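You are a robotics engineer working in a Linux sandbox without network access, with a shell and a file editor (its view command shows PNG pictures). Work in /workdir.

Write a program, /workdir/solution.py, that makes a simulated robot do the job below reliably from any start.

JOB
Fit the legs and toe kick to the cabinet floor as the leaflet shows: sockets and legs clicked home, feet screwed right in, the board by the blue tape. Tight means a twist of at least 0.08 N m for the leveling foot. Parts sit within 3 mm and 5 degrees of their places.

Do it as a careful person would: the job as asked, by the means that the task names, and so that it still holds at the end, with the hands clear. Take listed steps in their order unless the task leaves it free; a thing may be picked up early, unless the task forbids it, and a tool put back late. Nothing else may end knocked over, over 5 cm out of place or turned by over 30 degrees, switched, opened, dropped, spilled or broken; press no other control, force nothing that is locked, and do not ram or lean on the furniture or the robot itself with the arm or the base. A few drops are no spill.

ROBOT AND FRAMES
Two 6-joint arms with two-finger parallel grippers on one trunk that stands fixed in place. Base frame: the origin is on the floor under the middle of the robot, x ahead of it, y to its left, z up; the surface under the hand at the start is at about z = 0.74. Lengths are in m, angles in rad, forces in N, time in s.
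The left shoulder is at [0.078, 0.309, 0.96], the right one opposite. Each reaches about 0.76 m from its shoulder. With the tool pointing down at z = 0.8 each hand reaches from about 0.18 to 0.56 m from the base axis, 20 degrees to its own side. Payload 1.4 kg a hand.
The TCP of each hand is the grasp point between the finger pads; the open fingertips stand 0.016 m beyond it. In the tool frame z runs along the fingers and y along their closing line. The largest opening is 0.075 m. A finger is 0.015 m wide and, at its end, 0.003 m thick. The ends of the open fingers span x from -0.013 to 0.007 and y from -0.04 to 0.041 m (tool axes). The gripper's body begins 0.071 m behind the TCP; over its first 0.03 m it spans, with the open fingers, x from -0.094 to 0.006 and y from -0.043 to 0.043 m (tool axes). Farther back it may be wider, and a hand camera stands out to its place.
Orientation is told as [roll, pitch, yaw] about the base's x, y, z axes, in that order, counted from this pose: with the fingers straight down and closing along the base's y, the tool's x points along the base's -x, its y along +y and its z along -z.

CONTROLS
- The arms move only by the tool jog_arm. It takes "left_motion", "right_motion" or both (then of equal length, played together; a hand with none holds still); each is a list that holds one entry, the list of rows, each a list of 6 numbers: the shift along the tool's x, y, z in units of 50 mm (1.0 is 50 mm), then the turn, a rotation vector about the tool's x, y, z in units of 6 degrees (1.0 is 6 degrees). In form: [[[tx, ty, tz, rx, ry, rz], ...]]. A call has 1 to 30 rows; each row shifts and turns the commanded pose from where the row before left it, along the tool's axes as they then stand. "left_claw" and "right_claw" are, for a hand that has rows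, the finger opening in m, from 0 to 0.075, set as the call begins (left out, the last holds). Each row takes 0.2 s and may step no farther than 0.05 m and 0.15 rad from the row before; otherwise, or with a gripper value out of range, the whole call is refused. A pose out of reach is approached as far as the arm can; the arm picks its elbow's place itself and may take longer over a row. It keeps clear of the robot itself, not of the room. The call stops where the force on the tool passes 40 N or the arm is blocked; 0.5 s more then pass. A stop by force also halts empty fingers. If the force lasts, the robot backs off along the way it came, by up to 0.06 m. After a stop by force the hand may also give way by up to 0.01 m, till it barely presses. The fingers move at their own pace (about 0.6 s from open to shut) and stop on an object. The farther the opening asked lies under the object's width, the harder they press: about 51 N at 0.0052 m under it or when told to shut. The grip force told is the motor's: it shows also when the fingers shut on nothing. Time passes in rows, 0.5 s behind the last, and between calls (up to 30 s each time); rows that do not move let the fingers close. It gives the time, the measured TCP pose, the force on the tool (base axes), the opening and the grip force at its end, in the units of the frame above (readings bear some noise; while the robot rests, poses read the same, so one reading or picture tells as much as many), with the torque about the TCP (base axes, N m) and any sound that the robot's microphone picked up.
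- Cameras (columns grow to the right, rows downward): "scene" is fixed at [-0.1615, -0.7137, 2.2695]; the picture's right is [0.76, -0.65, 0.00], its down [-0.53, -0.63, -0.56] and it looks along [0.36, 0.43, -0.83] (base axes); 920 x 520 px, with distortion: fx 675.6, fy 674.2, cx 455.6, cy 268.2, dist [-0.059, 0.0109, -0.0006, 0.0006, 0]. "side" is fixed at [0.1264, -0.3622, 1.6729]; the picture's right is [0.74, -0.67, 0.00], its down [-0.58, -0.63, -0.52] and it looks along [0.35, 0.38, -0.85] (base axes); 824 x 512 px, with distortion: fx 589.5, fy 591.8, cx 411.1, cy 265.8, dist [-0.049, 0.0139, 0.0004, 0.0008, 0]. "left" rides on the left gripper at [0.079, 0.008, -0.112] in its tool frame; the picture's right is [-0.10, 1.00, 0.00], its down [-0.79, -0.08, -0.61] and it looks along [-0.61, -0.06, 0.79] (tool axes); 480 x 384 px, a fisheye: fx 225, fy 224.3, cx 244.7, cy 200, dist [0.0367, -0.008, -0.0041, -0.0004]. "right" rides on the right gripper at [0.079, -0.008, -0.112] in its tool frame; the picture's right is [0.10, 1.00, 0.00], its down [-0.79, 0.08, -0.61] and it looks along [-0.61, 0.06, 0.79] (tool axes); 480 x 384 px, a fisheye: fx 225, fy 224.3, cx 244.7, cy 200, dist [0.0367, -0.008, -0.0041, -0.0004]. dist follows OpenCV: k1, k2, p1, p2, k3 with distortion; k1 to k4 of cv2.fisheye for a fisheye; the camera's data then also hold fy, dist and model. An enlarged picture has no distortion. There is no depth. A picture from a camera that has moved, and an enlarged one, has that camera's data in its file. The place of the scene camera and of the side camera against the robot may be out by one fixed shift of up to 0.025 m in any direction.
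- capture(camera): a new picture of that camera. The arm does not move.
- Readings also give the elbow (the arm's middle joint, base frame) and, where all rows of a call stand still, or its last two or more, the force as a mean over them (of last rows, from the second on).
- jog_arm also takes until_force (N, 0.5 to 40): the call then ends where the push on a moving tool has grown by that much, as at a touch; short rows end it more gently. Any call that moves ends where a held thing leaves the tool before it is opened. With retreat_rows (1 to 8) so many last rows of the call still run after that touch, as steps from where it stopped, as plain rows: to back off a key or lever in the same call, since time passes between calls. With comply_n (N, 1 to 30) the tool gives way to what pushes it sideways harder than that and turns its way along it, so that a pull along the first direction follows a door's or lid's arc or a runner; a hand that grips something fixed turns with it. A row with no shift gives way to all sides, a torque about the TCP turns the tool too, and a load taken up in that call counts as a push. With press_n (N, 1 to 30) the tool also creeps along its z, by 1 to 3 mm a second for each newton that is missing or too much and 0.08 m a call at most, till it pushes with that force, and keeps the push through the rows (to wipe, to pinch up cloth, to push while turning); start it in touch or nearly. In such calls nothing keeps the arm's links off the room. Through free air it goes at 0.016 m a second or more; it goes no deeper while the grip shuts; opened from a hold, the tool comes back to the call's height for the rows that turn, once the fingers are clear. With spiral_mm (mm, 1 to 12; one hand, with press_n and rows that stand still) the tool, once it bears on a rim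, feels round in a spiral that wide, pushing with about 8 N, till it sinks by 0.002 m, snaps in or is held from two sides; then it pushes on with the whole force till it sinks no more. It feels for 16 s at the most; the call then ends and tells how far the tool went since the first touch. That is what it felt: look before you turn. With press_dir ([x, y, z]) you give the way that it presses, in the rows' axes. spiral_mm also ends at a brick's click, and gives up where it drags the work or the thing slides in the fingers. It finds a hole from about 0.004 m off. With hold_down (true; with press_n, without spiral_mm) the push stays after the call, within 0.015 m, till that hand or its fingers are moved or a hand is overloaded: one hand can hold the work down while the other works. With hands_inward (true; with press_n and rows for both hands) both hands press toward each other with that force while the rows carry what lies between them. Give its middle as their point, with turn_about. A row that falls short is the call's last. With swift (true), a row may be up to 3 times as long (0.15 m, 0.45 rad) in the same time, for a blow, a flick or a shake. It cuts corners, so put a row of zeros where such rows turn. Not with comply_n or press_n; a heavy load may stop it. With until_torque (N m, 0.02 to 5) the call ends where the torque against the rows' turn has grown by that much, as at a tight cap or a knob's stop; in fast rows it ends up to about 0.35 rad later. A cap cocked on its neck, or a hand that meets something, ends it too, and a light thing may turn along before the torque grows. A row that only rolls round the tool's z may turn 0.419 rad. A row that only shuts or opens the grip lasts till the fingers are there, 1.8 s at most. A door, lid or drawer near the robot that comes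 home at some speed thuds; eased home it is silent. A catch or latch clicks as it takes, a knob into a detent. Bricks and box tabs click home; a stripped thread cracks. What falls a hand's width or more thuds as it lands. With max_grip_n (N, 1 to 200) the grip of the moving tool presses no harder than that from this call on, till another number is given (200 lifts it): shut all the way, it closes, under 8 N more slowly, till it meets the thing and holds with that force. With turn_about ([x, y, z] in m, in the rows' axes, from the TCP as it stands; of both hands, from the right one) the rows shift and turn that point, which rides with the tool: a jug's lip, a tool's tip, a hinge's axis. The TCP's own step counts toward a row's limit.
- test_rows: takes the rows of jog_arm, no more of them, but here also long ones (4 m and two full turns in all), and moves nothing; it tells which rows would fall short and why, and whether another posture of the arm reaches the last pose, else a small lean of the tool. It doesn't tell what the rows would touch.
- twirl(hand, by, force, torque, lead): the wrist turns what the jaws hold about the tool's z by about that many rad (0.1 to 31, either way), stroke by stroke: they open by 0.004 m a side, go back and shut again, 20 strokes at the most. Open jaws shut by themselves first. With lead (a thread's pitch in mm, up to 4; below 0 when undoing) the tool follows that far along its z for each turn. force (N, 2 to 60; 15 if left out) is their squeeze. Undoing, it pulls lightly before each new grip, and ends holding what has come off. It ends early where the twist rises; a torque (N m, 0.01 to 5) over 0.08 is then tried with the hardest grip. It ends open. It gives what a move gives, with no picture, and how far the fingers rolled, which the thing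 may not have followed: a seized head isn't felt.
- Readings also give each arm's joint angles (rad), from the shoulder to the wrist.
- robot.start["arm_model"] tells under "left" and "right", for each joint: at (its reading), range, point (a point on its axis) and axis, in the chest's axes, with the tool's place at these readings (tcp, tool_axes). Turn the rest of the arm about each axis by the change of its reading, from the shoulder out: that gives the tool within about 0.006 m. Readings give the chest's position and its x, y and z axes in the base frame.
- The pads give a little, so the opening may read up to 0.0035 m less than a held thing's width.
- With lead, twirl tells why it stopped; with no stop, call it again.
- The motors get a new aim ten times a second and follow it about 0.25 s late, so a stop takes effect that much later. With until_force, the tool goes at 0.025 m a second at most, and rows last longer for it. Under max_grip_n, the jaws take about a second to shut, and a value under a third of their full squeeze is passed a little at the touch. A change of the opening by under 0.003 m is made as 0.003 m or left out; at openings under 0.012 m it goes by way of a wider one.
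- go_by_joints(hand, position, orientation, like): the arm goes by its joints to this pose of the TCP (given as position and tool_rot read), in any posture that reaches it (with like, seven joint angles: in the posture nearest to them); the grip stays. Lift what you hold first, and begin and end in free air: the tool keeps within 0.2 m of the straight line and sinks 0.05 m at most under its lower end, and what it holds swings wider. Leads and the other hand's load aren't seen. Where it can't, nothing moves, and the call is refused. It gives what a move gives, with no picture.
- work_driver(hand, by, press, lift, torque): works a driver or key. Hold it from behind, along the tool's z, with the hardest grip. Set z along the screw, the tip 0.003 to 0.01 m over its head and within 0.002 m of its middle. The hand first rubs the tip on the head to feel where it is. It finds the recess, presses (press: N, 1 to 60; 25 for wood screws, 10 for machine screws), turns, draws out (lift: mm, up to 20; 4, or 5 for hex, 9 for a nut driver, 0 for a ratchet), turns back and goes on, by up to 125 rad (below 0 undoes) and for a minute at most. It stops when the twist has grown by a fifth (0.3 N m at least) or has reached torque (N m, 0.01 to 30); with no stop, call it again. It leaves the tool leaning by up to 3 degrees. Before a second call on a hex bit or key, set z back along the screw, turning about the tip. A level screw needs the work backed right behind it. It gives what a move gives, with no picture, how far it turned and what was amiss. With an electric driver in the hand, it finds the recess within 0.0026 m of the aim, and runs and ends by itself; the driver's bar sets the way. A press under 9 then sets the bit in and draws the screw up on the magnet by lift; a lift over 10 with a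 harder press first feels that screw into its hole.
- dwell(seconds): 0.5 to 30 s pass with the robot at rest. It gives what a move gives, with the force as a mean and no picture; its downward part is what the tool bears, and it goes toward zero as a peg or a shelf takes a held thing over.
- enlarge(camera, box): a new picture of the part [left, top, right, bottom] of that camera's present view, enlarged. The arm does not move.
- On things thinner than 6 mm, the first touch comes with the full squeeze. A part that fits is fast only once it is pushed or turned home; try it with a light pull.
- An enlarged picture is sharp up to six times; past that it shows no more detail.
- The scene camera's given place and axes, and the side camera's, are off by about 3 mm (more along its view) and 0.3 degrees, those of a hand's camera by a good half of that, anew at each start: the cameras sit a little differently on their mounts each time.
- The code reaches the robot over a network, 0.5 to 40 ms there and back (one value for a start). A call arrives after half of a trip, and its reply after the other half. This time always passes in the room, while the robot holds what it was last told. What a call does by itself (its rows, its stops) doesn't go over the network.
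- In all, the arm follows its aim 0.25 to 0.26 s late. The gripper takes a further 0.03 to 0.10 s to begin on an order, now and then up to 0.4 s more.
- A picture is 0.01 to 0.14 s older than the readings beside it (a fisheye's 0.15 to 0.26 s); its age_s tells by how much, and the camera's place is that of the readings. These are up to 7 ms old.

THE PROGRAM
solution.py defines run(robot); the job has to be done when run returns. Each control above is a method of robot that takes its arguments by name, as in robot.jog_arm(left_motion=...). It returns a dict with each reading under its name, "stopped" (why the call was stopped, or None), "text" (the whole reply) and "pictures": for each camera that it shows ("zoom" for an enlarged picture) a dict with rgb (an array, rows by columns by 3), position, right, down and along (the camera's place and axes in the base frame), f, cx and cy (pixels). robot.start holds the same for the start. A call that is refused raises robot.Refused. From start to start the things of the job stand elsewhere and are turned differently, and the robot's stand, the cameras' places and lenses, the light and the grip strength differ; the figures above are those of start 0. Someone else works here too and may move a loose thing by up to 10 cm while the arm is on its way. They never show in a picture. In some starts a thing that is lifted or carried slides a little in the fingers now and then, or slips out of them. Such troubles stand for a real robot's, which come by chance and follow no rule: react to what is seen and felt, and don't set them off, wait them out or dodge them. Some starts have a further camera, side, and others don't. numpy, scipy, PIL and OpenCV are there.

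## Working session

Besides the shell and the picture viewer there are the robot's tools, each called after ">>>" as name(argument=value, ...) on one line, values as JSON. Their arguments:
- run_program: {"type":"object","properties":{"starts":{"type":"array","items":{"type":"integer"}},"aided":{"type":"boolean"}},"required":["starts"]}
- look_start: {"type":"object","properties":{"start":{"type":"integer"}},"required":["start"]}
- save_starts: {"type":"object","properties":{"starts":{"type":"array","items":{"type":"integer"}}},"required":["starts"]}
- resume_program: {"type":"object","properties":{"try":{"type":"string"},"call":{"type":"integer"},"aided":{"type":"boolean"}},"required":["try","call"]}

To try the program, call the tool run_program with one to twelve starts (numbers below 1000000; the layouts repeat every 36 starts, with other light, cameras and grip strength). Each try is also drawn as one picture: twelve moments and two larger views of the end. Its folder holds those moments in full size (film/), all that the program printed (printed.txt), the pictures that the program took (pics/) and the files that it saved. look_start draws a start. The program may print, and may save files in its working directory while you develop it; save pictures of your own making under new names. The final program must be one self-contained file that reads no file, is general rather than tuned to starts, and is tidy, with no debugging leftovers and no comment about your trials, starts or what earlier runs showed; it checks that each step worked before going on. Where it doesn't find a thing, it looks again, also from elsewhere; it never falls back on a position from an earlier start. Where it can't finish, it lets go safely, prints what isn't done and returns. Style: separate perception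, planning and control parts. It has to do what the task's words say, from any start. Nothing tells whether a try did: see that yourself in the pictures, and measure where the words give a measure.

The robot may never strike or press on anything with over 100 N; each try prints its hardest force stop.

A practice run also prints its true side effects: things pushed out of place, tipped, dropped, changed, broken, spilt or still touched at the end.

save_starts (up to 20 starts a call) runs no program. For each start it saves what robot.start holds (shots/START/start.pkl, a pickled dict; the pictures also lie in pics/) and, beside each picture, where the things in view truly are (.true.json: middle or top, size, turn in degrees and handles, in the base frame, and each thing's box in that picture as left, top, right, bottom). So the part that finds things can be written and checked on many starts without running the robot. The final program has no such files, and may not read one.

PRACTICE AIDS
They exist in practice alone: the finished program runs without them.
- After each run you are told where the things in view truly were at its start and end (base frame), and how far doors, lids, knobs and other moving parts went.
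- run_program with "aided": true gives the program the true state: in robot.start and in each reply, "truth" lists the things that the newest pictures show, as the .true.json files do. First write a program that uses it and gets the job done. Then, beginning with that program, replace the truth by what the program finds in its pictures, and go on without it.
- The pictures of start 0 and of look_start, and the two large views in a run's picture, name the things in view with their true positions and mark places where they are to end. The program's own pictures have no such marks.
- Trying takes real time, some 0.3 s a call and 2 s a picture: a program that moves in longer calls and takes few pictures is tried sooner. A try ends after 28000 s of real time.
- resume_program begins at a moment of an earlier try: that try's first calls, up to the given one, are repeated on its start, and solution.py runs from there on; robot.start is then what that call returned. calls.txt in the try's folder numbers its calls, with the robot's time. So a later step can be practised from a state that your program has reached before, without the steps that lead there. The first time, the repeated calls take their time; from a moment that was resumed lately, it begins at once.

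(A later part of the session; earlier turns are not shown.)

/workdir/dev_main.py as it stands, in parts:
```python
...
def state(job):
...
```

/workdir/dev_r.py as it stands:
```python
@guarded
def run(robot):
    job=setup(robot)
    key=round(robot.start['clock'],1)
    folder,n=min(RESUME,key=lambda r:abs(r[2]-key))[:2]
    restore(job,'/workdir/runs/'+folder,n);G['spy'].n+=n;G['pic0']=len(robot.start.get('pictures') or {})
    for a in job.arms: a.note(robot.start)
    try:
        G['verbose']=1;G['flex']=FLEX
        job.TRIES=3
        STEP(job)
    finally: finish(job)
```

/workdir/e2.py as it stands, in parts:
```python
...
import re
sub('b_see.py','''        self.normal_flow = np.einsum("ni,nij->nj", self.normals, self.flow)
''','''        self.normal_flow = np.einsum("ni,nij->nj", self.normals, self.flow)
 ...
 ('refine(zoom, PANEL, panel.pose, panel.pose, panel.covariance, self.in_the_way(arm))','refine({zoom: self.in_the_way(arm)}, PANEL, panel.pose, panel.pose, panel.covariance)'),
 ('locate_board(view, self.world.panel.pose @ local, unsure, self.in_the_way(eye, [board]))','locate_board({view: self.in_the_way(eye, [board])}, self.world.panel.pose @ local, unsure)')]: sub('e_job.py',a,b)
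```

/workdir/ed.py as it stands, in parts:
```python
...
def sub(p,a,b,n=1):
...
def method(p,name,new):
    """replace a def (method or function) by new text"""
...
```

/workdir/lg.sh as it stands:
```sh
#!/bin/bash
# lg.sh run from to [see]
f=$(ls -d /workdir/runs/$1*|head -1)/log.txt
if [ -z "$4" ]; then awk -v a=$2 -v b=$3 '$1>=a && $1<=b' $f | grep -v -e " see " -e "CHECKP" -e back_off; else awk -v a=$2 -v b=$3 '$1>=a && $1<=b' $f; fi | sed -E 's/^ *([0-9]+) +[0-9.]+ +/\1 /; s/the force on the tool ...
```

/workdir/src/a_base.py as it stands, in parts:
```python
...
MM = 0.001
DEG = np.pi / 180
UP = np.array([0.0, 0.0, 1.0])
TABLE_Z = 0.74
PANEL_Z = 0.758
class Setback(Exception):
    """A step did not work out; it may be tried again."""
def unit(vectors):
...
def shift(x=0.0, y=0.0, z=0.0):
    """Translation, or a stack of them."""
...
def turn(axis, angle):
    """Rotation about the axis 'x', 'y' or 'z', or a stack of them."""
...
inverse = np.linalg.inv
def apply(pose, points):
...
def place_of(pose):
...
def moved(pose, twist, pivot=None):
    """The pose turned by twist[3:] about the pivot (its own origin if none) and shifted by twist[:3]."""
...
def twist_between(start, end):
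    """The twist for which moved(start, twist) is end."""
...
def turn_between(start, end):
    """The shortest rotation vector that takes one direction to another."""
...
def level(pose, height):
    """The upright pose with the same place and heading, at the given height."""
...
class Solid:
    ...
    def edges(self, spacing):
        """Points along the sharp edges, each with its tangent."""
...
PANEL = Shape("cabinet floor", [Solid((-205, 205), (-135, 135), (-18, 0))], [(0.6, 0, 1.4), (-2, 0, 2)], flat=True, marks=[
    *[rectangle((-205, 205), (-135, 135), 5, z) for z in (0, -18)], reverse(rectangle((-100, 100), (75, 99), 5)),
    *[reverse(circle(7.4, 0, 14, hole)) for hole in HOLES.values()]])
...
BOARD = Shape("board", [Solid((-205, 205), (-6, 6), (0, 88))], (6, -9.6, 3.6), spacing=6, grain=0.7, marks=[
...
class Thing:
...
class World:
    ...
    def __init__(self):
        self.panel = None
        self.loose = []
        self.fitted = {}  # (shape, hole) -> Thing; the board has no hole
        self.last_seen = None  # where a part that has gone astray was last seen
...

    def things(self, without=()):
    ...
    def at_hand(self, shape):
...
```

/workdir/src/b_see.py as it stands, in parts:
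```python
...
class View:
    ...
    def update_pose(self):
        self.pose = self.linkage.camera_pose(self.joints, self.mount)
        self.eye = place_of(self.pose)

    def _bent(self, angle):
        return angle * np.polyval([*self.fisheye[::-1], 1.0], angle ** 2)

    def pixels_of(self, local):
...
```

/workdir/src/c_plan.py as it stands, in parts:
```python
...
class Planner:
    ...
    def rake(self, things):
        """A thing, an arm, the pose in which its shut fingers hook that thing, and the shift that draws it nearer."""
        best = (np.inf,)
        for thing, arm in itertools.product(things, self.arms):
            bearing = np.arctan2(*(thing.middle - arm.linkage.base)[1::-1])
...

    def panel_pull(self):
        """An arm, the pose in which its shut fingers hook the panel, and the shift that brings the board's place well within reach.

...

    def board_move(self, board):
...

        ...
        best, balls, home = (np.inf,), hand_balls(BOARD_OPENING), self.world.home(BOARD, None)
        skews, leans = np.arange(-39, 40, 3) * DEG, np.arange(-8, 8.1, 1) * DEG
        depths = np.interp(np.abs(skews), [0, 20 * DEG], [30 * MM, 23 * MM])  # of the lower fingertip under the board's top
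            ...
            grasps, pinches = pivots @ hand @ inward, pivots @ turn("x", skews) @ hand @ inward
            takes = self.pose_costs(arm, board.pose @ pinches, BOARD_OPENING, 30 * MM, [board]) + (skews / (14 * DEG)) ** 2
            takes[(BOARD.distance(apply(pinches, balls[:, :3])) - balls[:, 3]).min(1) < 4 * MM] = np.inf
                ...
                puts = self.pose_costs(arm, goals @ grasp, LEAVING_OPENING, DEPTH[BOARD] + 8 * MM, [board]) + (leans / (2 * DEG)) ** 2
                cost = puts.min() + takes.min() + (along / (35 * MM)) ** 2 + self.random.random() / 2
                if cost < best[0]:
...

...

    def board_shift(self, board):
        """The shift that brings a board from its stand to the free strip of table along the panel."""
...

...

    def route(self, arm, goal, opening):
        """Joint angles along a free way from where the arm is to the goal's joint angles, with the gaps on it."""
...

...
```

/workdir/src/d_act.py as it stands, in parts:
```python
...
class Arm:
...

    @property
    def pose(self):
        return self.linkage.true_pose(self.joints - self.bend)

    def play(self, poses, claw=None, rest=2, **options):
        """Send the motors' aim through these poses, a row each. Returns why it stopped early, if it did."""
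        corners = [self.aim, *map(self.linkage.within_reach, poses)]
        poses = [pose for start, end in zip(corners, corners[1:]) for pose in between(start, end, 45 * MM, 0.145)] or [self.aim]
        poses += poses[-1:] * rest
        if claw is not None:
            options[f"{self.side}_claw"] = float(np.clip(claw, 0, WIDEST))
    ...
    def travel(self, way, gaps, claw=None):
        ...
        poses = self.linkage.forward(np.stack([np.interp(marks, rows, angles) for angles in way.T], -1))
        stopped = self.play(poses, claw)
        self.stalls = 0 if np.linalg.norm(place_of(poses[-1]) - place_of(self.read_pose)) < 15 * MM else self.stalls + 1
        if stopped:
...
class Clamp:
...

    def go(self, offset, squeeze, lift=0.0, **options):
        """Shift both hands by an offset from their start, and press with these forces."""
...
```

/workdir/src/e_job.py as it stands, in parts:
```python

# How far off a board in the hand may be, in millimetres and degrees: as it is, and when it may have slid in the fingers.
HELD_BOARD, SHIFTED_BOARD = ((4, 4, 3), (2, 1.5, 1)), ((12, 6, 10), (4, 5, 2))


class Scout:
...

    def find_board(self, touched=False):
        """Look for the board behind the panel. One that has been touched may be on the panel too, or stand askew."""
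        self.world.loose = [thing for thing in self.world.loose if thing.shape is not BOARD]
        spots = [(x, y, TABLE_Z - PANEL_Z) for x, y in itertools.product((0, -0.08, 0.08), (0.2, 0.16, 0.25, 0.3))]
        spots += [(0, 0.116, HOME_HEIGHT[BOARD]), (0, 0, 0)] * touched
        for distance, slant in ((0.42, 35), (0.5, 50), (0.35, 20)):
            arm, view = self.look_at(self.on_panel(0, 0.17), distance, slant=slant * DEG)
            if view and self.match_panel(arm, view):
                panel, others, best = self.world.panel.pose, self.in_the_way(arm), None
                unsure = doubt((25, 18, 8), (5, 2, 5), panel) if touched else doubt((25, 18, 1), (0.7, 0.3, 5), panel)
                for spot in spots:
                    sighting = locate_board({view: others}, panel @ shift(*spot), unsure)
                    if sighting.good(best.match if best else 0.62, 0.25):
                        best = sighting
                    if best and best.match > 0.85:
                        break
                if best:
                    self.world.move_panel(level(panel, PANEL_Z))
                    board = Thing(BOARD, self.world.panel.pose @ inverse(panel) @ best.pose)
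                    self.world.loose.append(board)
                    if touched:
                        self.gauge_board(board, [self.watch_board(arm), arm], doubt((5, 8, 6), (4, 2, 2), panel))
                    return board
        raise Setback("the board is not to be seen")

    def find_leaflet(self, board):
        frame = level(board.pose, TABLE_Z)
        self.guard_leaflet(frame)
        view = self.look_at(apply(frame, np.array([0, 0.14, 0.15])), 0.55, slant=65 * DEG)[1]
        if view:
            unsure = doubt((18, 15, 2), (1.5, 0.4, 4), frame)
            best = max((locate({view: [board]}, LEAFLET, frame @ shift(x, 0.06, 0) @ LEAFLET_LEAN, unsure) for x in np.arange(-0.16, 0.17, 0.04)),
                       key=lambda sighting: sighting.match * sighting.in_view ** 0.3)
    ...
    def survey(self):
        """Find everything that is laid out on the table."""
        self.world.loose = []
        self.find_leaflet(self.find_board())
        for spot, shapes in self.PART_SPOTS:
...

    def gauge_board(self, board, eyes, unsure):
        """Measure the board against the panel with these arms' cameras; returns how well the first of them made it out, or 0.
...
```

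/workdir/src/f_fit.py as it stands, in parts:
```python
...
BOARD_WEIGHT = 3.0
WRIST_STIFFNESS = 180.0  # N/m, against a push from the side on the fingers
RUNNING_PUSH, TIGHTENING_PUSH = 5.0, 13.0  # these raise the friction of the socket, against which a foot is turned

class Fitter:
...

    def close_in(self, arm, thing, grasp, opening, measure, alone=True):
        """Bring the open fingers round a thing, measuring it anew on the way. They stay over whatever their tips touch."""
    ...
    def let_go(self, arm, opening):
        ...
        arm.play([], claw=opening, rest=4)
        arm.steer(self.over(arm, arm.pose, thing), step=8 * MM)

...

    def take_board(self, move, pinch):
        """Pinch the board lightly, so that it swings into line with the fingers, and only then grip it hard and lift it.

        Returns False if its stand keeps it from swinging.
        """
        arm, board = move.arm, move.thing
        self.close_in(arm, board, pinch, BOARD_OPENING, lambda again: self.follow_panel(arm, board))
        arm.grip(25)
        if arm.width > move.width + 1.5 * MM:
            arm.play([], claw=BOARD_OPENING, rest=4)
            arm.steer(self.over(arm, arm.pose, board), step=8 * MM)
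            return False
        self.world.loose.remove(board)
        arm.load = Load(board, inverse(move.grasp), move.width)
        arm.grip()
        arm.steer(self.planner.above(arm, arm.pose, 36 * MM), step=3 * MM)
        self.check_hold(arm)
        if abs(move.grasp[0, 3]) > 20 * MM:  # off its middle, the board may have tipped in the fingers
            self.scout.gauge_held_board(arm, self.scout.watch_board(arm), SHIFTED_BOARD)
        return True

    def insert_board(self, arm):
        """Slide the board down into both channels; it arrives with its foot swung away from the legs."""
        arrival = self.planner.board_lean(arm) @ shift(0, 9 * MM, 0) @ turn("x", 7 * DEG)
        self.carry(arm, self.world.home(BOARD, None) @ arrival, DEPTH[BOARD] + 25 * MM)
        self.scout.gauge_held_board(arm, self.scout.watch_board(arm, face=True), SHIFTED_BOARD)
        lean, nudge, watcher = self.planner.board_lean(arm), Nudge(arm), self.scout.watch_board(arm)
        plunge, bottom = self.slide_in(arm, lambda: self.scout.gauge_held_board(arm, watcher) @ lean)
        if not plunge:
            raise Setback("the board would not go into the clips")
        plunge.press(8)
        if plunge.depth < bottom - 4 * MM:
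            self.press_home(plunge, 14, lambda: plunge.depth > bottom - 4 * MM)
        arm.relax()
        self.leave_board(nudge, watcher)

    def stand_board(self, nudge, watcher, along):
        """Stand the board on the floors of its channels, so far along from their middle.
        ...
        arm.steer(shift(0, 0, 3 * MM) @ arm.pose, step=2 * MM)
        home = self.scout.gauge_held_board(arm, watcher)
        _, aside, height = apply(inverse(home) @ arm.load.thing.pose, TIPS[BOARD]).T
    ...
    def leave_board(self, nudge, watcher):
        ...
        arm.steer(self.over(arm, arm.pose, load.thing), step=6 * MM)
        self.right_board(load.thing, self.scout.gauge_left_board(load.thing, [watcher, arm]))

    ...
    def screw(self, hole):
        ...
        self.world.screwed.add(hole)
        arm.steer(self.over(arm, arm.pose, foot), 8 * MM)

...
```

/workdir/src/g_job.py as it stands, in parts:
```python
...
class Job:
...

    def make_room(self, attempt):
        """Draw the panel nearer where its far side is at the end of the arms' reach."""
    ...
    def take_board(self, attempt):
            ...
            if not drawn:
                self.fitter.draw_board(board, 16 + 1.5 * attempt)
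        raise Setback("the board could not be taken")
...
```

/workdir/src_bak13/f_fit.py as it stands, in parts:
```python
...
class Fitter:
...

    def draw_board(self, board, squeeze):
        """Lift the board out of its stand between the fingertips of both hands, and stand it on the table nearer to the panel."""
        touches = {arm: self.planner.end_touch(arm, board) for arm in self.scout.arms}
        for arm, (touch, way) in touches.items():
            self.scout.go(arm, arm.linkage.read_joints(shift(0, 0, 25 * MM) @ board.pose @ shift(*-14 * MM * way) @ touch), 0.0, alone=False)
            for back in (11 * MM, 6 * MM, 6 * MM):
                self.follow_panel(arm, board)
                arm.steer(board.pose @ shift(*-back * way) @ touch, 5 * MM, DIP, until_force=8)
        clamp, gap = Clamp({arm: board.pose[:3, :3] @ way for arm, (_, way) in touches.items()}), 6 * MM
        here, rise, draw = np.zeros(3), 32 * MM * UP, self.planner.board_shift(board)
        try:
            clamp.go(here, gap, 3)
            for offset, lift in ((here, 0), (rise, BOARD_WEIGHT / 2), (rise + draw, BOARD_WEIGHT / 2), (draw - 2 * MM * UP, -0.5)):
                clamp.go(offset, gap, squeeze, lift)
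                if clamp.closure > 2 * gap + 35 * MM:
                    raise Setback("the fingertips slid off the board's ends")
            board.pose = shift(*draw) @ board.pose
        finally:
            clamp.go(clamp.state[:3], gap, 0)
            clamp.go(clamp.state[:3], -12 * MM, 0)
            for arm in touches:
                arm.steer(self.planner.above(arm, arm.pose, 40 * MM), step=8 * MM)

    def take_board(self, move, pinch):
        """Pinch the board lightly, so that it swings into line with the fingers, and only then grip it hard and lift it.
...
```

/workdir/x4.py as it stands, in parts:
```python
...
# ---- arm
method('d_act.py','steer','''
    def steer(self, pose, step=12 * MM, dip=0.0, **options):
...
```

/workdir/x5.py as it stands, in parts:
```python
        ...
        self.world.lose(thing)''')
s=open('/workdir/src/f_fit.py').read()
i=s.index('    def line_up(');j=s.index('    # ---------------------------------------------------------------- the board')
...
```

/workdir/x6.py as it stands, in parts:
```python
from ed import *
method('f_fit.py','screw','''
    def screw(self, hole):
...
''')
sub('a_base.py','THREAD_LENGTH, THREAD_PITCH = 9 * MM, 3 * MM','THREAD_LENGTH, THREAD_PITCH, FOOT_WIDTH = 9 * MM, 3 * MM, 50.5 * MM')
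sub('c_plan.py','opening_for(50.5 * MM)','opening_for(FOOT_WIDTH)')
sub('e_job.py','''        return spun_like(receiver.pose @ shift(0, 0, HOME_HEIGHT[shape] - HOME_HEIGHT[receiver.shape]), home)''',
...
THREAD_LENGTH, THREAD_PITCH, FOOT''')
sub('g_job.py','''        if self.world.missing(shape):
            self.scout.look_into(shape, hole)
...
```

>>> resume_program(try="052_start87", call=231, aided=true)

```text
start 87: the program ran to its end; ended at 412 s after 37 calls; force stops 0; side effects: none; picture: runs/055_start87/film.png
truly, at the start (base frame, m): cabinet floor middle [0.496, 0.189, 0.749], turned -91.0 degrees; toe kick clip middle [0.454, -0.182, 0.755], turned 163.0 degrees; toe kick clip middle [0.458, -0.296, 0.755], turned -93.0 degrees; toe kick board middle [0.668, 0.17, 0.784], turned -90.0 degrees; leg socket middle [0.373, 0.438, 0.763], turned -90.0 degrees; cabinet leg middle [0.369, 0.509, 0.756], turned 4.0 degrees; leveling foot middle [0.364, -0.132, 0.759], turned 102.0 degrees; leg socket middle [0.458, 0.438, 0.763], turned -90.0 degrees; cabinet leg middle [0.497, 0.501, 0.78], turned -112.0 degrees; leveling foot middle [0.457, -0.098, 0.759], turned -90.0 degrees; leg socket middle [0.543, 0.438, 0.763], turned -90.0 degrees; cabinet leg middle [0.648, 0.503, 0.756], turned 170.0 degrees; leveling foot middle [0.571, -0.172, 0.759], turned 90.0 degrees; leg socket middle [0.628, 0.438, 0.763], turned -90.0 degrees; cabinet leg middle [0.566, 0.515, 0.756], turned -76.0 degrees; leveling foot middle [0.646, -0.242, 0.759], turned -113.0 degrees
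truly, at the end (base frame, m): cabinet floor middle [0.468, 0.189, 0.749], turned -91.0 degrees; toe kick clip middle [0.562, 0.342, 0.779], turned -91.0 degrees; toe kick clip middle [0.554, 0.032, 0.779], turned -92.0 degrees; toe kick board middle [0.632, 0.174, 0.784], turned -94.0 degrees; leg socket middle [0.55, 0.342, 0.767], turned -7.0 degrees; cabinet leg middle [0.369, 0.509, 0.756], turned 4.0 degrees; leveling foot middle [0.364, -0.132, 0.759], turned 102.0 degrees; leg socket middle [0.542, 0.033, 0.767], turned -134.0 degrees; cabinet leg middle [0.497, 0.501, 0.78], turned -112.0 degrees; leveling foot middle [0.457, -0.098, 0.759], turned -90.0 degrees; leg socket middle [0.543, 0.438, 0.763], turned -90.0 degrees; cabinet leg middle [0.648, 0.503, 0.756], turned 170.0 degrees; leveling foot middle [0.571, -0.172, 0.759], turned 90.0 degrees; leg socket middle [0.628, 0.438, 0.763], turned -90.0 degrees; cabinet leg middle [0.566, 0.515, 0.756], turned -76.0 degrees; leveling foot middle [0.646, -0.242, 0.759], turned -113.0 degrees
est [670.3 169.3 783.8] ['668 170 784 t0 y-90 [ 0 88]']
[0.0 0.0 0.0] [0.2 -1.5 1.5] w0.0 [-2.2 3.1 0.7] w24.3 668 172 784 t0 y-90 [ 0 88]
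[0.0 0.0 14.0] [1.1 -0.9 14.3] w0.0 [-1.3 3.9 16.0] w24.0 669 172 797 t1 y-90 [ 11 104]
[0.0 0.0 28.0] [3.4 -0.8 29.5] w0.0 [-1.7 4.2 27.3] w24.0 670 173 810 t0 y-91 [ 26 114]
[-43.2 0.3 27.5] [-38.9 0.6 29.9] w0.0 [-48.6 5.2 26.1] w23.2 625 174 810 t1 y-91 [ 26 115]
[-43.2 0.3 -2.5] [-39.1 0.8 1.8] w0.0 [-49.7 4.8 -0.5] w23.2 624 174 784 t2 y-92 [ 0 88]
['632 174 784 t0 y-94 [ 0 88]']
t 412 n 268 fitted 12
```

```bash
cd /workdir; ./lg.sh 052_start84 228 275 | head -32; echo; ./lg.sh 052_start80 232 275 | head -24; echo; ./lg.sh 052_start91 216 240 | head
```

```text
228 height_of_fitted > h 0.5 T:c(0 11 20 t0 y0) s(0 0 9 t0 y-46)
228 find_board
231 find_board > [-1.4 183.8 -18.1][0.2 0.0 -0.1] T:board[-2.0 183.0 26.0] t0 y0
231 take_board left board@[618.2 170.3 783.9]/0 c2.3 lean10 al10 final
235 close_in > [-0.0 0.4 -1.7][0.2 0.3 0.1]
236 grip > w 13.0
237 grip > w 12.8
238 insert_board left
239 !force on the tool passed its limit at 40 | None 
239 PRINT Setback: the left arm did not get through (stopped in row 4 (left hand): the force on the tool passed its limit at 40 N (the readings are fr
244 check_panel
246 check_panel > [435.9 168.8 759.4]-89.7
246 insert_board left
250 post_watcher > [237.7 -299.1 268.9]
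253 gauge_held_board > [-15.7 18.1 52.9][13.6 7.7 -0.2] F[5. -0. -2.] T:board[-9.0 118.0 110.0] t9 y1
258 post_watcher > [395.6 7.3 325.5]
261 PRINT Setback: the board in the hand can't be made out.
266 check_panel
268 check_panel > [435.6 169.1 760.0]-89.7
268 insert_board left
272 post_watcher > [118.0 -319.2 335.2]
275 gauge_held_board > [-8.9 8.4 59.2][8.9 1.7 -0.1] F[-4. 0. -3.] T:board[-8.0 112.0 117.0] t2 y0

232 height_of_fitted > h 0.6 T:c(-1 12 20 t0 y-1) s(-0 -0 9 t0 y-46)
232 find_board
234 find_board > [-22.9 192.6 -18.0][0.2 -0.0 6.2] T:board[-22.3 192.7 26.0] t0 y6
234 take_board left board@[620.1 171.8 784.0]/0 c4.8 lean20 al20 final
238 close_in > [-0.8 -0.1 -0.6][0.1 0.4 0.0]
239 grip > w 15.8
241 draw_board board@[619.8 174.2 786.4]/1 16.0000
256 go > [0.0 0.0 0.0 6.0] closure 15.7
257 go > [0.0 0.0 0.0 6.0] closure 19.8
258 go > [0.0 0.0 32.0 6.0] closure 20.6
259 go > [-26.0 0.0 31.7 6.0] closure 19.9
260 go > [-26.0 0.0 -2.3 6.0] closure 102.9
261 go > [-26.0 0.0 -2.3 6.0] closure 18.5
262 go > [-26.0 0.0 -2.3 -12.0] closure -22.9
264 PRINT Setback: the fingertips slid off the board's ends.
268 check_panel
272 check_panel > [425.3 169.9 758.0]-96.3
272 find_board

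216 height_of_fitted > h 0.5 T:c(-0 10 20 t0 y-1) s(0 -1 9 t0 y-54)
216 find_board
219 find_board > [-17.1 215.8 -18.1][0.2 0.0 -0.8] T:board[-16.2 215.3 26.0] t0 y-1
219 take_board left board@[646.9 97.7 783.9]/0 c5.0 lean20 al20 final
223 close_in > [-0.9 -0.2 0.6][-0.2 0.2 0.1]
224 grip > w 12.0
225 grip > w 11.8
226 insert_board left
229 post_watcher > [427.1 -134.1 203.5]
232 gauge_held_board > [-9.9 7.2 43.6][6.8 2.0 0.1] F[5. -1. -2.] T:board[-7.9 118.2 96.0] t6 y0
```

```bash
cd /workdir; python - <<'E'
from ed import *
# --- view
sub('b_see.py','''        self.pose = self.linkage.camera_pose(self.joints, self.mount)
        self.eye = place_of(self.pose)
''','''        self.pose = self.linkage.camera_pose(self.joints, self.mount)

    @property
    def eye(self):
        return place_of(self.pose)
''')
# --- travel
sub('d_act.py','''        stopped = self.play(poses, claw)
''','''        closing = claw is not None and claw < self.width - 3 * MM  # something may still be between the fingers
        stopped = self.play(poses, None if closing else claw) or closing and self.play([], claw)
''')
# --- planner
sub('c_plan.py','''    def route(self, arm, goal, opening):''','''    def way_up(self, arm, rise):
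        """The pose to which the hand rises from where it is; at the end of the arm's reach its fingers lean outward on the way."""
        tips = apply(arm.pose, FINGERTIP)
        axis = unit(np.cross(tips - arm.linkage.base, UP))
        leaned = [moved(arm.pose, np.r_[0, 0, 0, lean * axis], tips) for lean in np.arange(4, 21, 4) * DEG]
        tools = [arm.pose] + [tool for tool in leaned if arm.linkage.slack(arm.linkage.read_joints(tool)) > 0]
        return max((self.above(arm, tool, rise) for tool in tools), key=lambda tool: apply(tool, FINGERTIP)[2].round(5))

    def route(self, arm, goal, opening):''')
method('c_plan.py','board_shift','''
    def board_gap(self, board):
        return PANEL.distance(apply(inverse(self.world.panel.pose) @ board.pose, BOARD.edges[:, :3])).min()

    def board_shift(self, board):
        """The shift that brings a board from its stand to the free strip of table along the panel."""
        outward = board.pose[:3, 1] * np.sign(board.pose[:3, 1] @ self.world.panel.pose[:3, 1])
        return -np.clip((self.board_gap(board) + 24 * MM) / 2, 29 * MM, 45 * MM) * outward
''')
s=open('src/c_plan.py').read()
a=s.index('    def panel_pull(self):');b=s.index('        best = (np.inf,)\n        for arm in self.arms if lengths')
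s=s[:a]+'''    def panel_pull(self, board=None):
        """An arm, the pose in which its shut fingers hook the panel, and the shift that draws the panel nearer.

        That brings the board's place well within reach, and makes room to stand a board that has to be drawn out of its stand.
        None where the panel is near enough as it lies, or may not move any more.
        """
        panel = self.world.panel
        across = panel.pose[:3, 1]
        far = min((place_of(self.world.home(BOARD, None)) - arm.linkage.base for arm in self.arms), key=np.linalg.norm) @ across
        wanted = max(far - 0.505, 54 * MM - self.board_gap(board) if board else 0.0)
        allowed = 38 * MM - np.linalg.norm(place_of(panel.pose) - self.world.panel_origin)
        others = np.vstack([apply(thing.pose, thing.shape.edges[:, :3])
                            for thing in self.world.things([panel, *self.world.fitted.values()])])
        lengths = [length for length in np.arange(min(wanted, allowed), 8 * MM, -5 * MM)
                   if PANEL.distance(apply(inverse(shift(*-length * across) @ panel.pose), others)).min() > 8 * MM]
'''+s[b:]
open('src/c_plan.py','w').write(s)
sub('c_plan.py','30 * MM, [board]) + (skews / (14 * DEG)) ** 2','30 * MM, [board]) + np.abs(skews) / (3 * DEG)')
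sub('c_plan.py','np.arange(-39, 40, 3) * DEG','np.arange(-40, 41, 2) * DEG')
sub('c_plan.py',"(along / (35 * MM)) ** 2 + self.random.random() / 2","(along / (35 * MM)) ** 2 + (pitch / (25 * DEG)) ** 2 + self.random.random() / 2")
sub('a_base.py','''        self.panel = None
''','''        self.panel = None
        self.panel_origin = None  # where it lay at first
''')
sub('e_job.py','''        self.world.loose = []
        self.find_leaflet''','''        self.world.loose, self.world.panel_origin = [], place_of(self.world.panel.pose)
        self.find_leaflet''')
# --- fitter
sub('f_fit.py','''    def close_in(self''','''    def rise_from(self, arm, thing):
        """Lift the open fingers clear of a thing."""
        top = apply(thing.pose, thing.shape.corners)[:, 2].max()
        arm.steer(self.planner.way_up(arm, max(HOVER, top + 28 * MM - arm.pose[2, 3])), step=7 * MM)

    def close_in(self''')
s=open('src/f_fit.py').read()
s=s.replace('arm.steer(self.over(arm, arm.pose, thing), step=8 * MM)','self.rise_from(arm, thing)').replace('arm.steer(self.over(arm, arm.pose, foot), 8 * MM)','self.rise_from(arm, foot)')
s=s.replace('WRIST_STIFFNESS = 180.0  # N/m, against a push from the side on the fingers\n','')
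open('src/f_fit.py','w').write(s)
method('f_fit.py','draw_board','''
    def draw_board(self, board, squeeze):
        """Lift the board out of its stand by both ends, and stand it on the table nearer to the panel."""
        (pincher, pinch), (presser, touch) = self.planner.end_holds(board)
        back = -np.sign(pinch[0, 3])  # along the board, toward the end that is pressed on
        self.close_in(presser, board, shift(back * 9 * MM) @ touch, 0.0, lambda again: self.follow_panel(presser, board))
        self.close_in(pincher, board, pinch, BOARD_OPENING, lambda again: self.follow_panel(pincher, board), alone=False)
        pincher.grip(25)
        back, draw = back * board.pose[:3, 0], self.planner.board_shift(board)
        presser.steer(shift(*-9 * MM * back) @ presser.pose, step=3 * MM)
        clamp, rise, half = Clamp({presser: -back, pincher: back}), 28 * MM * UP, BOARD_WEIGHT / 2
        try:
            for offset, lift in ((np.zeros(3), 0), (rise, half), (rise + draw, half), (draw - 2 * MM * UP, -0.5)):
                clamp.go(offset, squeeze, lift)
                if pincher.width < 9 * MM or clamp.closure > 20 * MM:
                    raise Setback("the fingers slid off the board's ends")
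            board.pose = shift(*draw) @ board.pose
        finally:
            clamp.go(clamp.offset, 0, max_grip_n=5)
            pincher.play([], claw=BOARD_OPENING, rest=4)
            presser.steer(shift(*12 * MM * back) @ presser.pose, step=4 * MM)
            for arm in (presser, pincher):
                self.rise_from(arm, board)
''')
sub('d_act.py','''    def go(self, offset, squeeze, lift=0.0, **options):''','''    @property
    def offset(self):
        return self.state[:3]

    @property
    def closure(self):
        """By how much the hands have come nearer to each other."""
        return sum((apply(arm.pose, FINGERTIP) - apply(self.starts[arm], FINGERTIP)) @ inward for arm, inward in self.inwards.items())

    def go(self, offset, squeeze, lift=0.0, **options):''')
method('f_fit.py','take_board','''
    def take_board(self, move, pinch):
        """Pinch the board lightly, so that it swings into line with the fingers, and only then grip it hard and lift it.

        Returns False if its stand keeps it from swinging, or wedges it.
        """
        arm, board = move.arm, move.thing
        self.close_in(arm, board, pinch, BOARD_OPENING, lambda again: self.follow_panel(arm, board))
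        arm.grip(25)
        if arm.width < move.width + 1.5 * MM:
            arm.relax()
            arm.grip()
            arm.relax()
        height = arm.pose[2, 3]
        if arm.width < move.width + 0.4 * MM:
            arm.steer(self.planner.way_up(arm, 36 * MM), step=3 * MM, until_force=22)
        if arm.pose[2, 3] < height + 22 * MM:
            arm.relax()
            arm.play([], claw=BOARD_OPENING, rest=4)
            self.rise_from(arm, board)
            return False
        self.world.loose.remove(board)
        arm.load = Load(board, inverse(move.grasp), move.width)
        self.check_hold(arm)
        if abs(move.grasp[0, 3]) > 20 * MM:  # off its middle, the board may have tipped in the fingers
            self.scout.gauge_held_board(arm, anew=True)
        return True
''')
method('f_fit.py','insert_board','''
    def insert_board(self, arm):
        """Slide the board down into both channels; it arrives with its foot swung away from the legs."""
        arrival = self.planner.board_lean(arm) @ shift(0, 9 * MM, 0) @ turn("x", 7 * DEG)
        self.carry(arm, self.world.home(BOARD, None) @ arrival, DEPTH[BOARD] + 25 * MM)
        self.scout.gauge_held_board(arm, anew=True)
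        lean, nudge = self.planner.board_lean(arm), Nudge(arm)
        plunge, bottom = self.slide_in(arm, lambda: self.scout.gauge_held_board(arm) @ lean)
        if not plunge:
            raise Setback("the board would not go into the clips")
        plunge.press(8)
        if plunge.depth < bottom - 4 * MM:
            self.press_home(plunge, 14, lambda: plunge.depth > bottom - 4 * MM)
        arm.relax()
        self.leave_board(nudge)
''')
sub('f_fit.py','def stand_board(self, nudge, watcher, along):','def stand_board(self, nudge, along):')
sub('f_fit.py','home = self.scout.gauge_held_board(arm, watcher)','home = self.scout.gauge_held_board(arm)')
method('f_fit.py','leave_board','''
    def leave_board(self, nudge):
        """Stand the board in the middle of its channels and let go of it; grip it again for as long as it is off the middle."""
        arm, load, along = nudge.arm, nudge.arm.load, 0.0
        for count in range(5):
            if count:
                self.regrip_board(arm, load)
            self.stand_board(nudge, along)
            arm.play([], claw=LEAVING_OPENING, rest=10)
            arm.load = None
            self.world.loose.append(load.thing)
            miss = self.scout.gauge_left_board(arm, load.thing)
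            if miss is None or abs(miss[0]) < (1.0 + 0.2 * count) * MM:
                break
            load.seat = load.seat @ shift(miss[0] - along)
            along = 0.0
        self.rise_from(arm, load.thing)
        self.right_board(load.thing)
''')
method('f_fit.py','right_board','''
    def right_board(self, board):
        """Square the clips under the board for as long as it leans in them."""
        miss = self.scout.inspect_board(board)
        for push in (3.0, 2.5, 4.0, None):
            if miss is None or abs(miss[0]) > 2.5 * MM or abs(miss[2]) > 6 * MM:
                break
            if np.linalg.norm(miss[:3]) < 2.6 * MM and np.linalg.norm(miss[3:]) < 3.5 * DEG:
                self.world.loose.remove(board)
                self.world.fitted[BOARD, None] = board
                return
            for touches in self.planner.ring_touches() if push else ():
                self.square_clips(touches, push)
            miss = self.scout.inspect_board(board) if push else None
        raise Setback("the board does not stand straight in its clips")
''')
# --- scout
sub('e_job.py','''# How far off a board in the hand may be, in millimetres and degrees: as it is, and when it may have slid in the fingers.
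HELD_BOARD, SHIFTED_BOARD = ((4, 4, 3), (2, 1.5, 1)), ((12, 6, 10), (4, 5, 2))
''','''# How far off a board in the hand may be, in millimetres and degrees: as it is, and when it may have slid in the fingers.
HELD_BOARD, SHIFTED_BOARD = ((2.5, 1.8, 2.5), (1.5, 1.2, 0.8)), ((10, 1.8, 8), (1.5, 4, 0.8))
''')
method('e_job.py','find_board','''
    def find_board(self, touched=False):
        """Look for the board behind the panel. One that has been touched may be in its clips or on the panel too, or stand askew."""
        known = [(inverse(self.world.panel.pose) @ thing.pose)[:2, 3] for thing in self.world.at_hand(BOARD)]
        self.world.loose = [thing for thing in self.world.loose if thing.shape is not BOARD]
        free, spots = doubt((25, 18, 1), (0.7, 0.3, 5)), [*known, *itertools.product((0, -0.08, 0.08), (0.2, 0.16, 0.25, 0.3))]
        guesses = [(shift(x, y, TABLE_Z - PANEL_Z), free) for x, y in spots if y > 0.135]
        if touched:
            in_clips = inverse(self.world.panel.pose) @ self.world.home(BOARD, None) @ turn("x", -5 * DEG)
            guesses[1:1] = [(in_clips, pivot_doubt(BOARD.middle, (12, 1, 1), (4, 0.3, 0.3))), (np.eye(4), free)]
            guesses += [(shift(0, y, -10 * MM), doubt((25, 18, 6), (8, 2, 5))) for y in (0.15, 0.19)]
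        for distance, slant in ((0.42, 35), (0.5, 50), (0.35, 20)):
            arm, view = self.look_at(self.on_panel(0, 0.17), distance, slant=slant * DEG)
            if view and self.match_panel(arm, view):
                look, best = self.panel_look(arm, view), None
                for guess, unsure in guesses:
                    sighting = locate_board(look, guess, unsure)
                    best = sighting if sighting.good(best.match + 0.02 if best else 0.62, 0.25) else best
                    if best and best.match > 0.85:
                        break
                if best:
                    board = Thing(BOARD, self.world.panel.pose @ best.pose)
                    self.world.loose.append(board)
                    if touched:
                        self.watch_board(arm)
                        closer = locate_board(self.board_looks(arm, board), best.pose, best.covariance + doubt((3, 4, 1), (3, 0.3, 1)))
                        best = closer if closer.good(0.6, 0.05) else best
                    self.world.move_panel(level(self.world.panel.pose, PANEL_Z))
                    board.pose = self.world.panel.pose @ best.pose
                    return board
        raise Setback("the board is not to be seen")
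''')
s=open('src/e_job.py').read()
a=s.index('    def gauge_board(self, board, eyes, unsure):')
s=s[:a]+'''    # ---------------------------------------------------------------- the board at its place

    def watch_board(self, arm, face=False):
        """Have the other hand's camera watch the board from its end, or else look at its face."""
        self.post_watcher(arm, self.on_panel(0, 0.11, 0.04 + 0.07 * face), 0.5, 55 * DEG, across=face)

    def panel_look(self, arm, view):
        """Move a view into the panel's frame; returns it with the things that may hide the board in it."""
        frame = inverse(self.world.panel.pose)
        view.pose = frame @ view.pose
        return {view: [Thing(thing.shape, frame @ thing.pose) for thing in self.in_the_way(arm) if thing.shape is not BOARD]}

    def board_looks(self, arm, board, all_round=False):
        """Views of the board in the panel's frame: the other hand's, from where it is or from all round, and this hand's own."""
        watcher, looks = next(other for other in self.arms if other is not arm), {}
        for face in (True, False) if all_round else (False,):
            with suppress(Setback):
                if all_round:
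                    self.watch_board(arm, face)
                panel, view = self.world.panel.pose, watcher.view(self.on_panel(0, 0.06, 0.03), 0.27)
                self.sight_panel(watcher, view)
                looks |= self.panel_look(watcher, view)
                self.world.move_panel(panel)
        if not looks:
            raise Setback(f"the {watcher.side} hand has no view of the board")
        view = arm.view()
        self.match_panel(arm, view)
        return looks | self.panel_look(arm, view)

    def gauge_held_board(self, arm, anew=False):
        """Measure the held board, which lies flat between the pads but may have slid on them; returns its home."""
        load, looks = arm.load, self.board_looks(arm, arm.load.thing, anew)
        tool, seat = inverse(self.world.panel.pose) @ arm.pose, load.seat
        seat = moved(seat, np.r_[0, 0, 0, turn_between(seat[:3, 1], np.array([0, np.sign(seat[1, 1]), 0]))], np.zeros(3))
        guess, best = tool @ shift(0, -seat[1, 3], 0) @ seat, None
        for sizes in (SHIFTED_BOARD,) if anew else (HELD_BOARD, SHIFTED_BOARD):
            sighting = locate_board(looks, guess, pivot_doubt(apply(guess, BOARD.middle) - place_of(tool), *sizes, guess))
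            best = sighting if sighting.good(best.match + 0.1 if best else 0.58, 0.05) else best
            if best and best.match > 0.72:
                break
        if not best:
            raise Setback("the board in the hand can't be made out")
        load.seat, load.thing.pose = inverse(tool) @ best.pose, self.world.panel.pose @ best.pose
        return self.world.home(BOARD, None)

    def gauge_left_board(self, arm, board, all_round=False):
        """Measure the board that has been let go in its channels; returns the twist by which it is off its home, or None."""
        looks, middle = self.board_looks(arm, board, all_round), shift(*BOARD.middle)
        home = inverse(self.world.panel.pose) @ self.world.home(BOARD, None)
        unsure = pivot_doubt(BOARD.middle, (6 if all_round else 2.5, 0.8, 0.7), (3, 0.2, 0.2))
        best = max((locate_board(looks, home @ shift(0, 0.5 * MM, 0) @ turn("x", -lean * DEG), unsure) for lean in (2, 9)),
                   key=lambda sighting: sighting.match)
        if not best.good(0.58, 0.05):
            return None
        board.pose = self.world.panel.pose @ best.pose
        return twist_between(home @ middle, best.pose @ middle)

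    def inspect_board(self, board):
        """Bring both cameras to bear on the board in its channels, and measure it; from a second place if need be."""
        for distance, slant in ((0.3, 30), (0.4, 45)):
            arm = self.look_at(self.on_panel(0, 0.09, 0.04), distance, slant=slant * DEG)[0]
            if arm and (miss := self.gauge_left_board(arm, board, all_round=True)) is not None:
                return miss
        return None
'''
s=s.replace('def board_looks(self, arm, board, all_round=False)','def board_looks(self, arm, all_round=False)').replace('self.board_looks(arm, board, all_round)','self.board_looks(arm, all_round)').replace('self.board_looks(arm, arm.load.thing, anew)','self.board_looks(arm, anew)').replace('self.board_looks(arm, board)','self.board_looks(arm)')
open('src/e_job.py','w').write(s)
method('g_job.py','make_room','''
    def make_room(self, attempt, board=None):
        """Draw the panel nearer where its far side is at the end of the arms' reach, or the board needs the room."""
        pull = None if attempt else self.planner.panel_pull(board)
        if pull:
            self.fitter.pull_panel(*pull)
''')
sub('g_job.py','''                self.fitter.draw_board(board, 16 + 1.5 * attempt)''','''                self.make_room(0, board)
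                self.fitter.draw_board(self.scout.find_board(touched=attempt > 0), 10 + attempt)''')
E
sed -n '/def leave_board/,/right_board(load/p' src/f_fit.py; grep -n "\.eye *=" *.py src/*.py | cut -c1-120
```

```text
    def leave_board(self, nudge):
        """Stand the board in the middle of its channels and let go of it; grip it again for as long as it is off the middle."""
        arm, load, along = nudge.arm, nudge.arm.load, 0.0
        for count in range(5):
            if count:
                self.regrip_board(arm, load)
            self.stand_board(nudge, along)
            arm.play([], claw=LEAVING_OPENING, rest=10)
            arm.load = None
            self.world.loose.append(load.thing)
            miss = self.scout.gauge_left_board(arm, load.thing)
            if miss is None or abs(miss[0]) < (1.0 + 0.2 * count) * MM:
                break
            load.seat = load.seat @ shift(miss[0] - along)
            along = 0.0
        self.rise_from(arm, load.thing)
        self.right_board(load.thing)
b2.py:10:        v,_,oth=remake(e['run'],b);I=inverse(P);v.pose=I@v.pose;v.eye=place_of(v.pose)
mock.py:26:    s.robot.pics+=1;v=type("V",(),dict(linkage=s.linkage,pose=s.linkage.camera_pose(s.joints,s.mount)))();v.e
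sol.py:508:        self.eye = place_of(self.pose)
solution.py:508:        self.eye = place_of(self.pose)
u7.py:10:            z.pose=M@z.pose;z.eye=place_of(z.pose);sh,gs=guess_of(t,dict(panel=tpanel(s)),s)
u9.py:4:    d,v,Z=survey(s)[2];P=locate(v,PANEL,d['panel'],camera_doubt(v,place_of(d['panel']),6,1));v.pose=tpanel(s)@in
w0.py:9:    if 'cam' in d: v.pose=d['cam'];v.eye=place_of(v.pose)
```

```bash
cd /workdir && ls && wc src/*.py && cat mk.sh dv.sh go.sh
```

```text
__pycache__
b1.py
b2.py
b3.py
b3_0.pkl
b3_1.pkl
b4.py
b5.py
bev.pkl
c1.py
c2.py
c3.py
cal.pkl
cal2.pkl
dev_1.py
dev_2.py
dev_b.py
dev_c.py
dev_f.py
dev_head.py
dev_lean.py
dev_main.py
dev_r.py
dev_s.py
dev_survey.py
dev_t.py
dev_x.py
dev_y.py
devcam.py
devexp.py
devkin.py
devlib.py
dv.sh
e1.py
e2.py
ed.py
go.sh
lg.sh
lib_truth.py
log.txt
m0.txt
m1.txt
mk.sh
mock.py
mont.py
pics
runs
shots
show_truth.py
sol.py
solution.py
src
src_bak1
src_bak10
src_bak11
src_bak12
src_bak13
src_bak2
src_bak3
src_bak4
src_bak5
src_bak6
src_bak7
src_bak8
src_bak9
start0
t1.py
t2.py
t3.py
t4.py
t5.py
t6.py
t7.py
t8.py
t9.py
u1.py
u2.py
u3.py
u4.py
u5.py
u6.py
u7.py
u8.py
u9.py
v
w0.py
w1.py
w2.py
w3.py
w4.py
w5.py
w6.py
x1.py
x10.py
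x11.py
x12.py
x13.py
x14.py
x15.py
x16.py
x17.py
x18.py
x19.py
x2.py
x20.py
x21.py
x22.py
x23.py
x24.py
x25.py
x26.py
x27.py
x28.py
x29.py
x3.py
x30.py
x31.py
x32.py
x33.py
x34.py
x35.py
x4.py
x40.py
x41.py
x42.py
x43.py
x44.py
x45.py
x46.py
x47.py
x5.py
x6.py
x7.py
x8.py
x9.py
y1.py
y2.py
z1.py
z2.py
z3.py
z4.py
z5.py
   477   3327  23989 src/a_base.py
   457   3219  26491 src/b_see.py
   507   4089  31417 src/c_plan.py
   303   1873  16281 src/d_act.py
   423   2871  25597 src/e_job.py
   525   3170  27250 src/f_fit.py
   168    673   7094 src/g_job.py
  2860  19222 158119 total
#!/bin/bash
cd /workdir; cat src/[a-g]_*.py > sol.py
#!/bin/bash
cd /workdir; ./mk.sh; cat sol.py dev_head.py dev_main.py $1 > solution.py; python -c "import solution"
#!/bin/bash
cd /workdir; cat dev_f.py dev_x.py dev_r.py > dev_y.py; ./dv.sh dev_y.py
```

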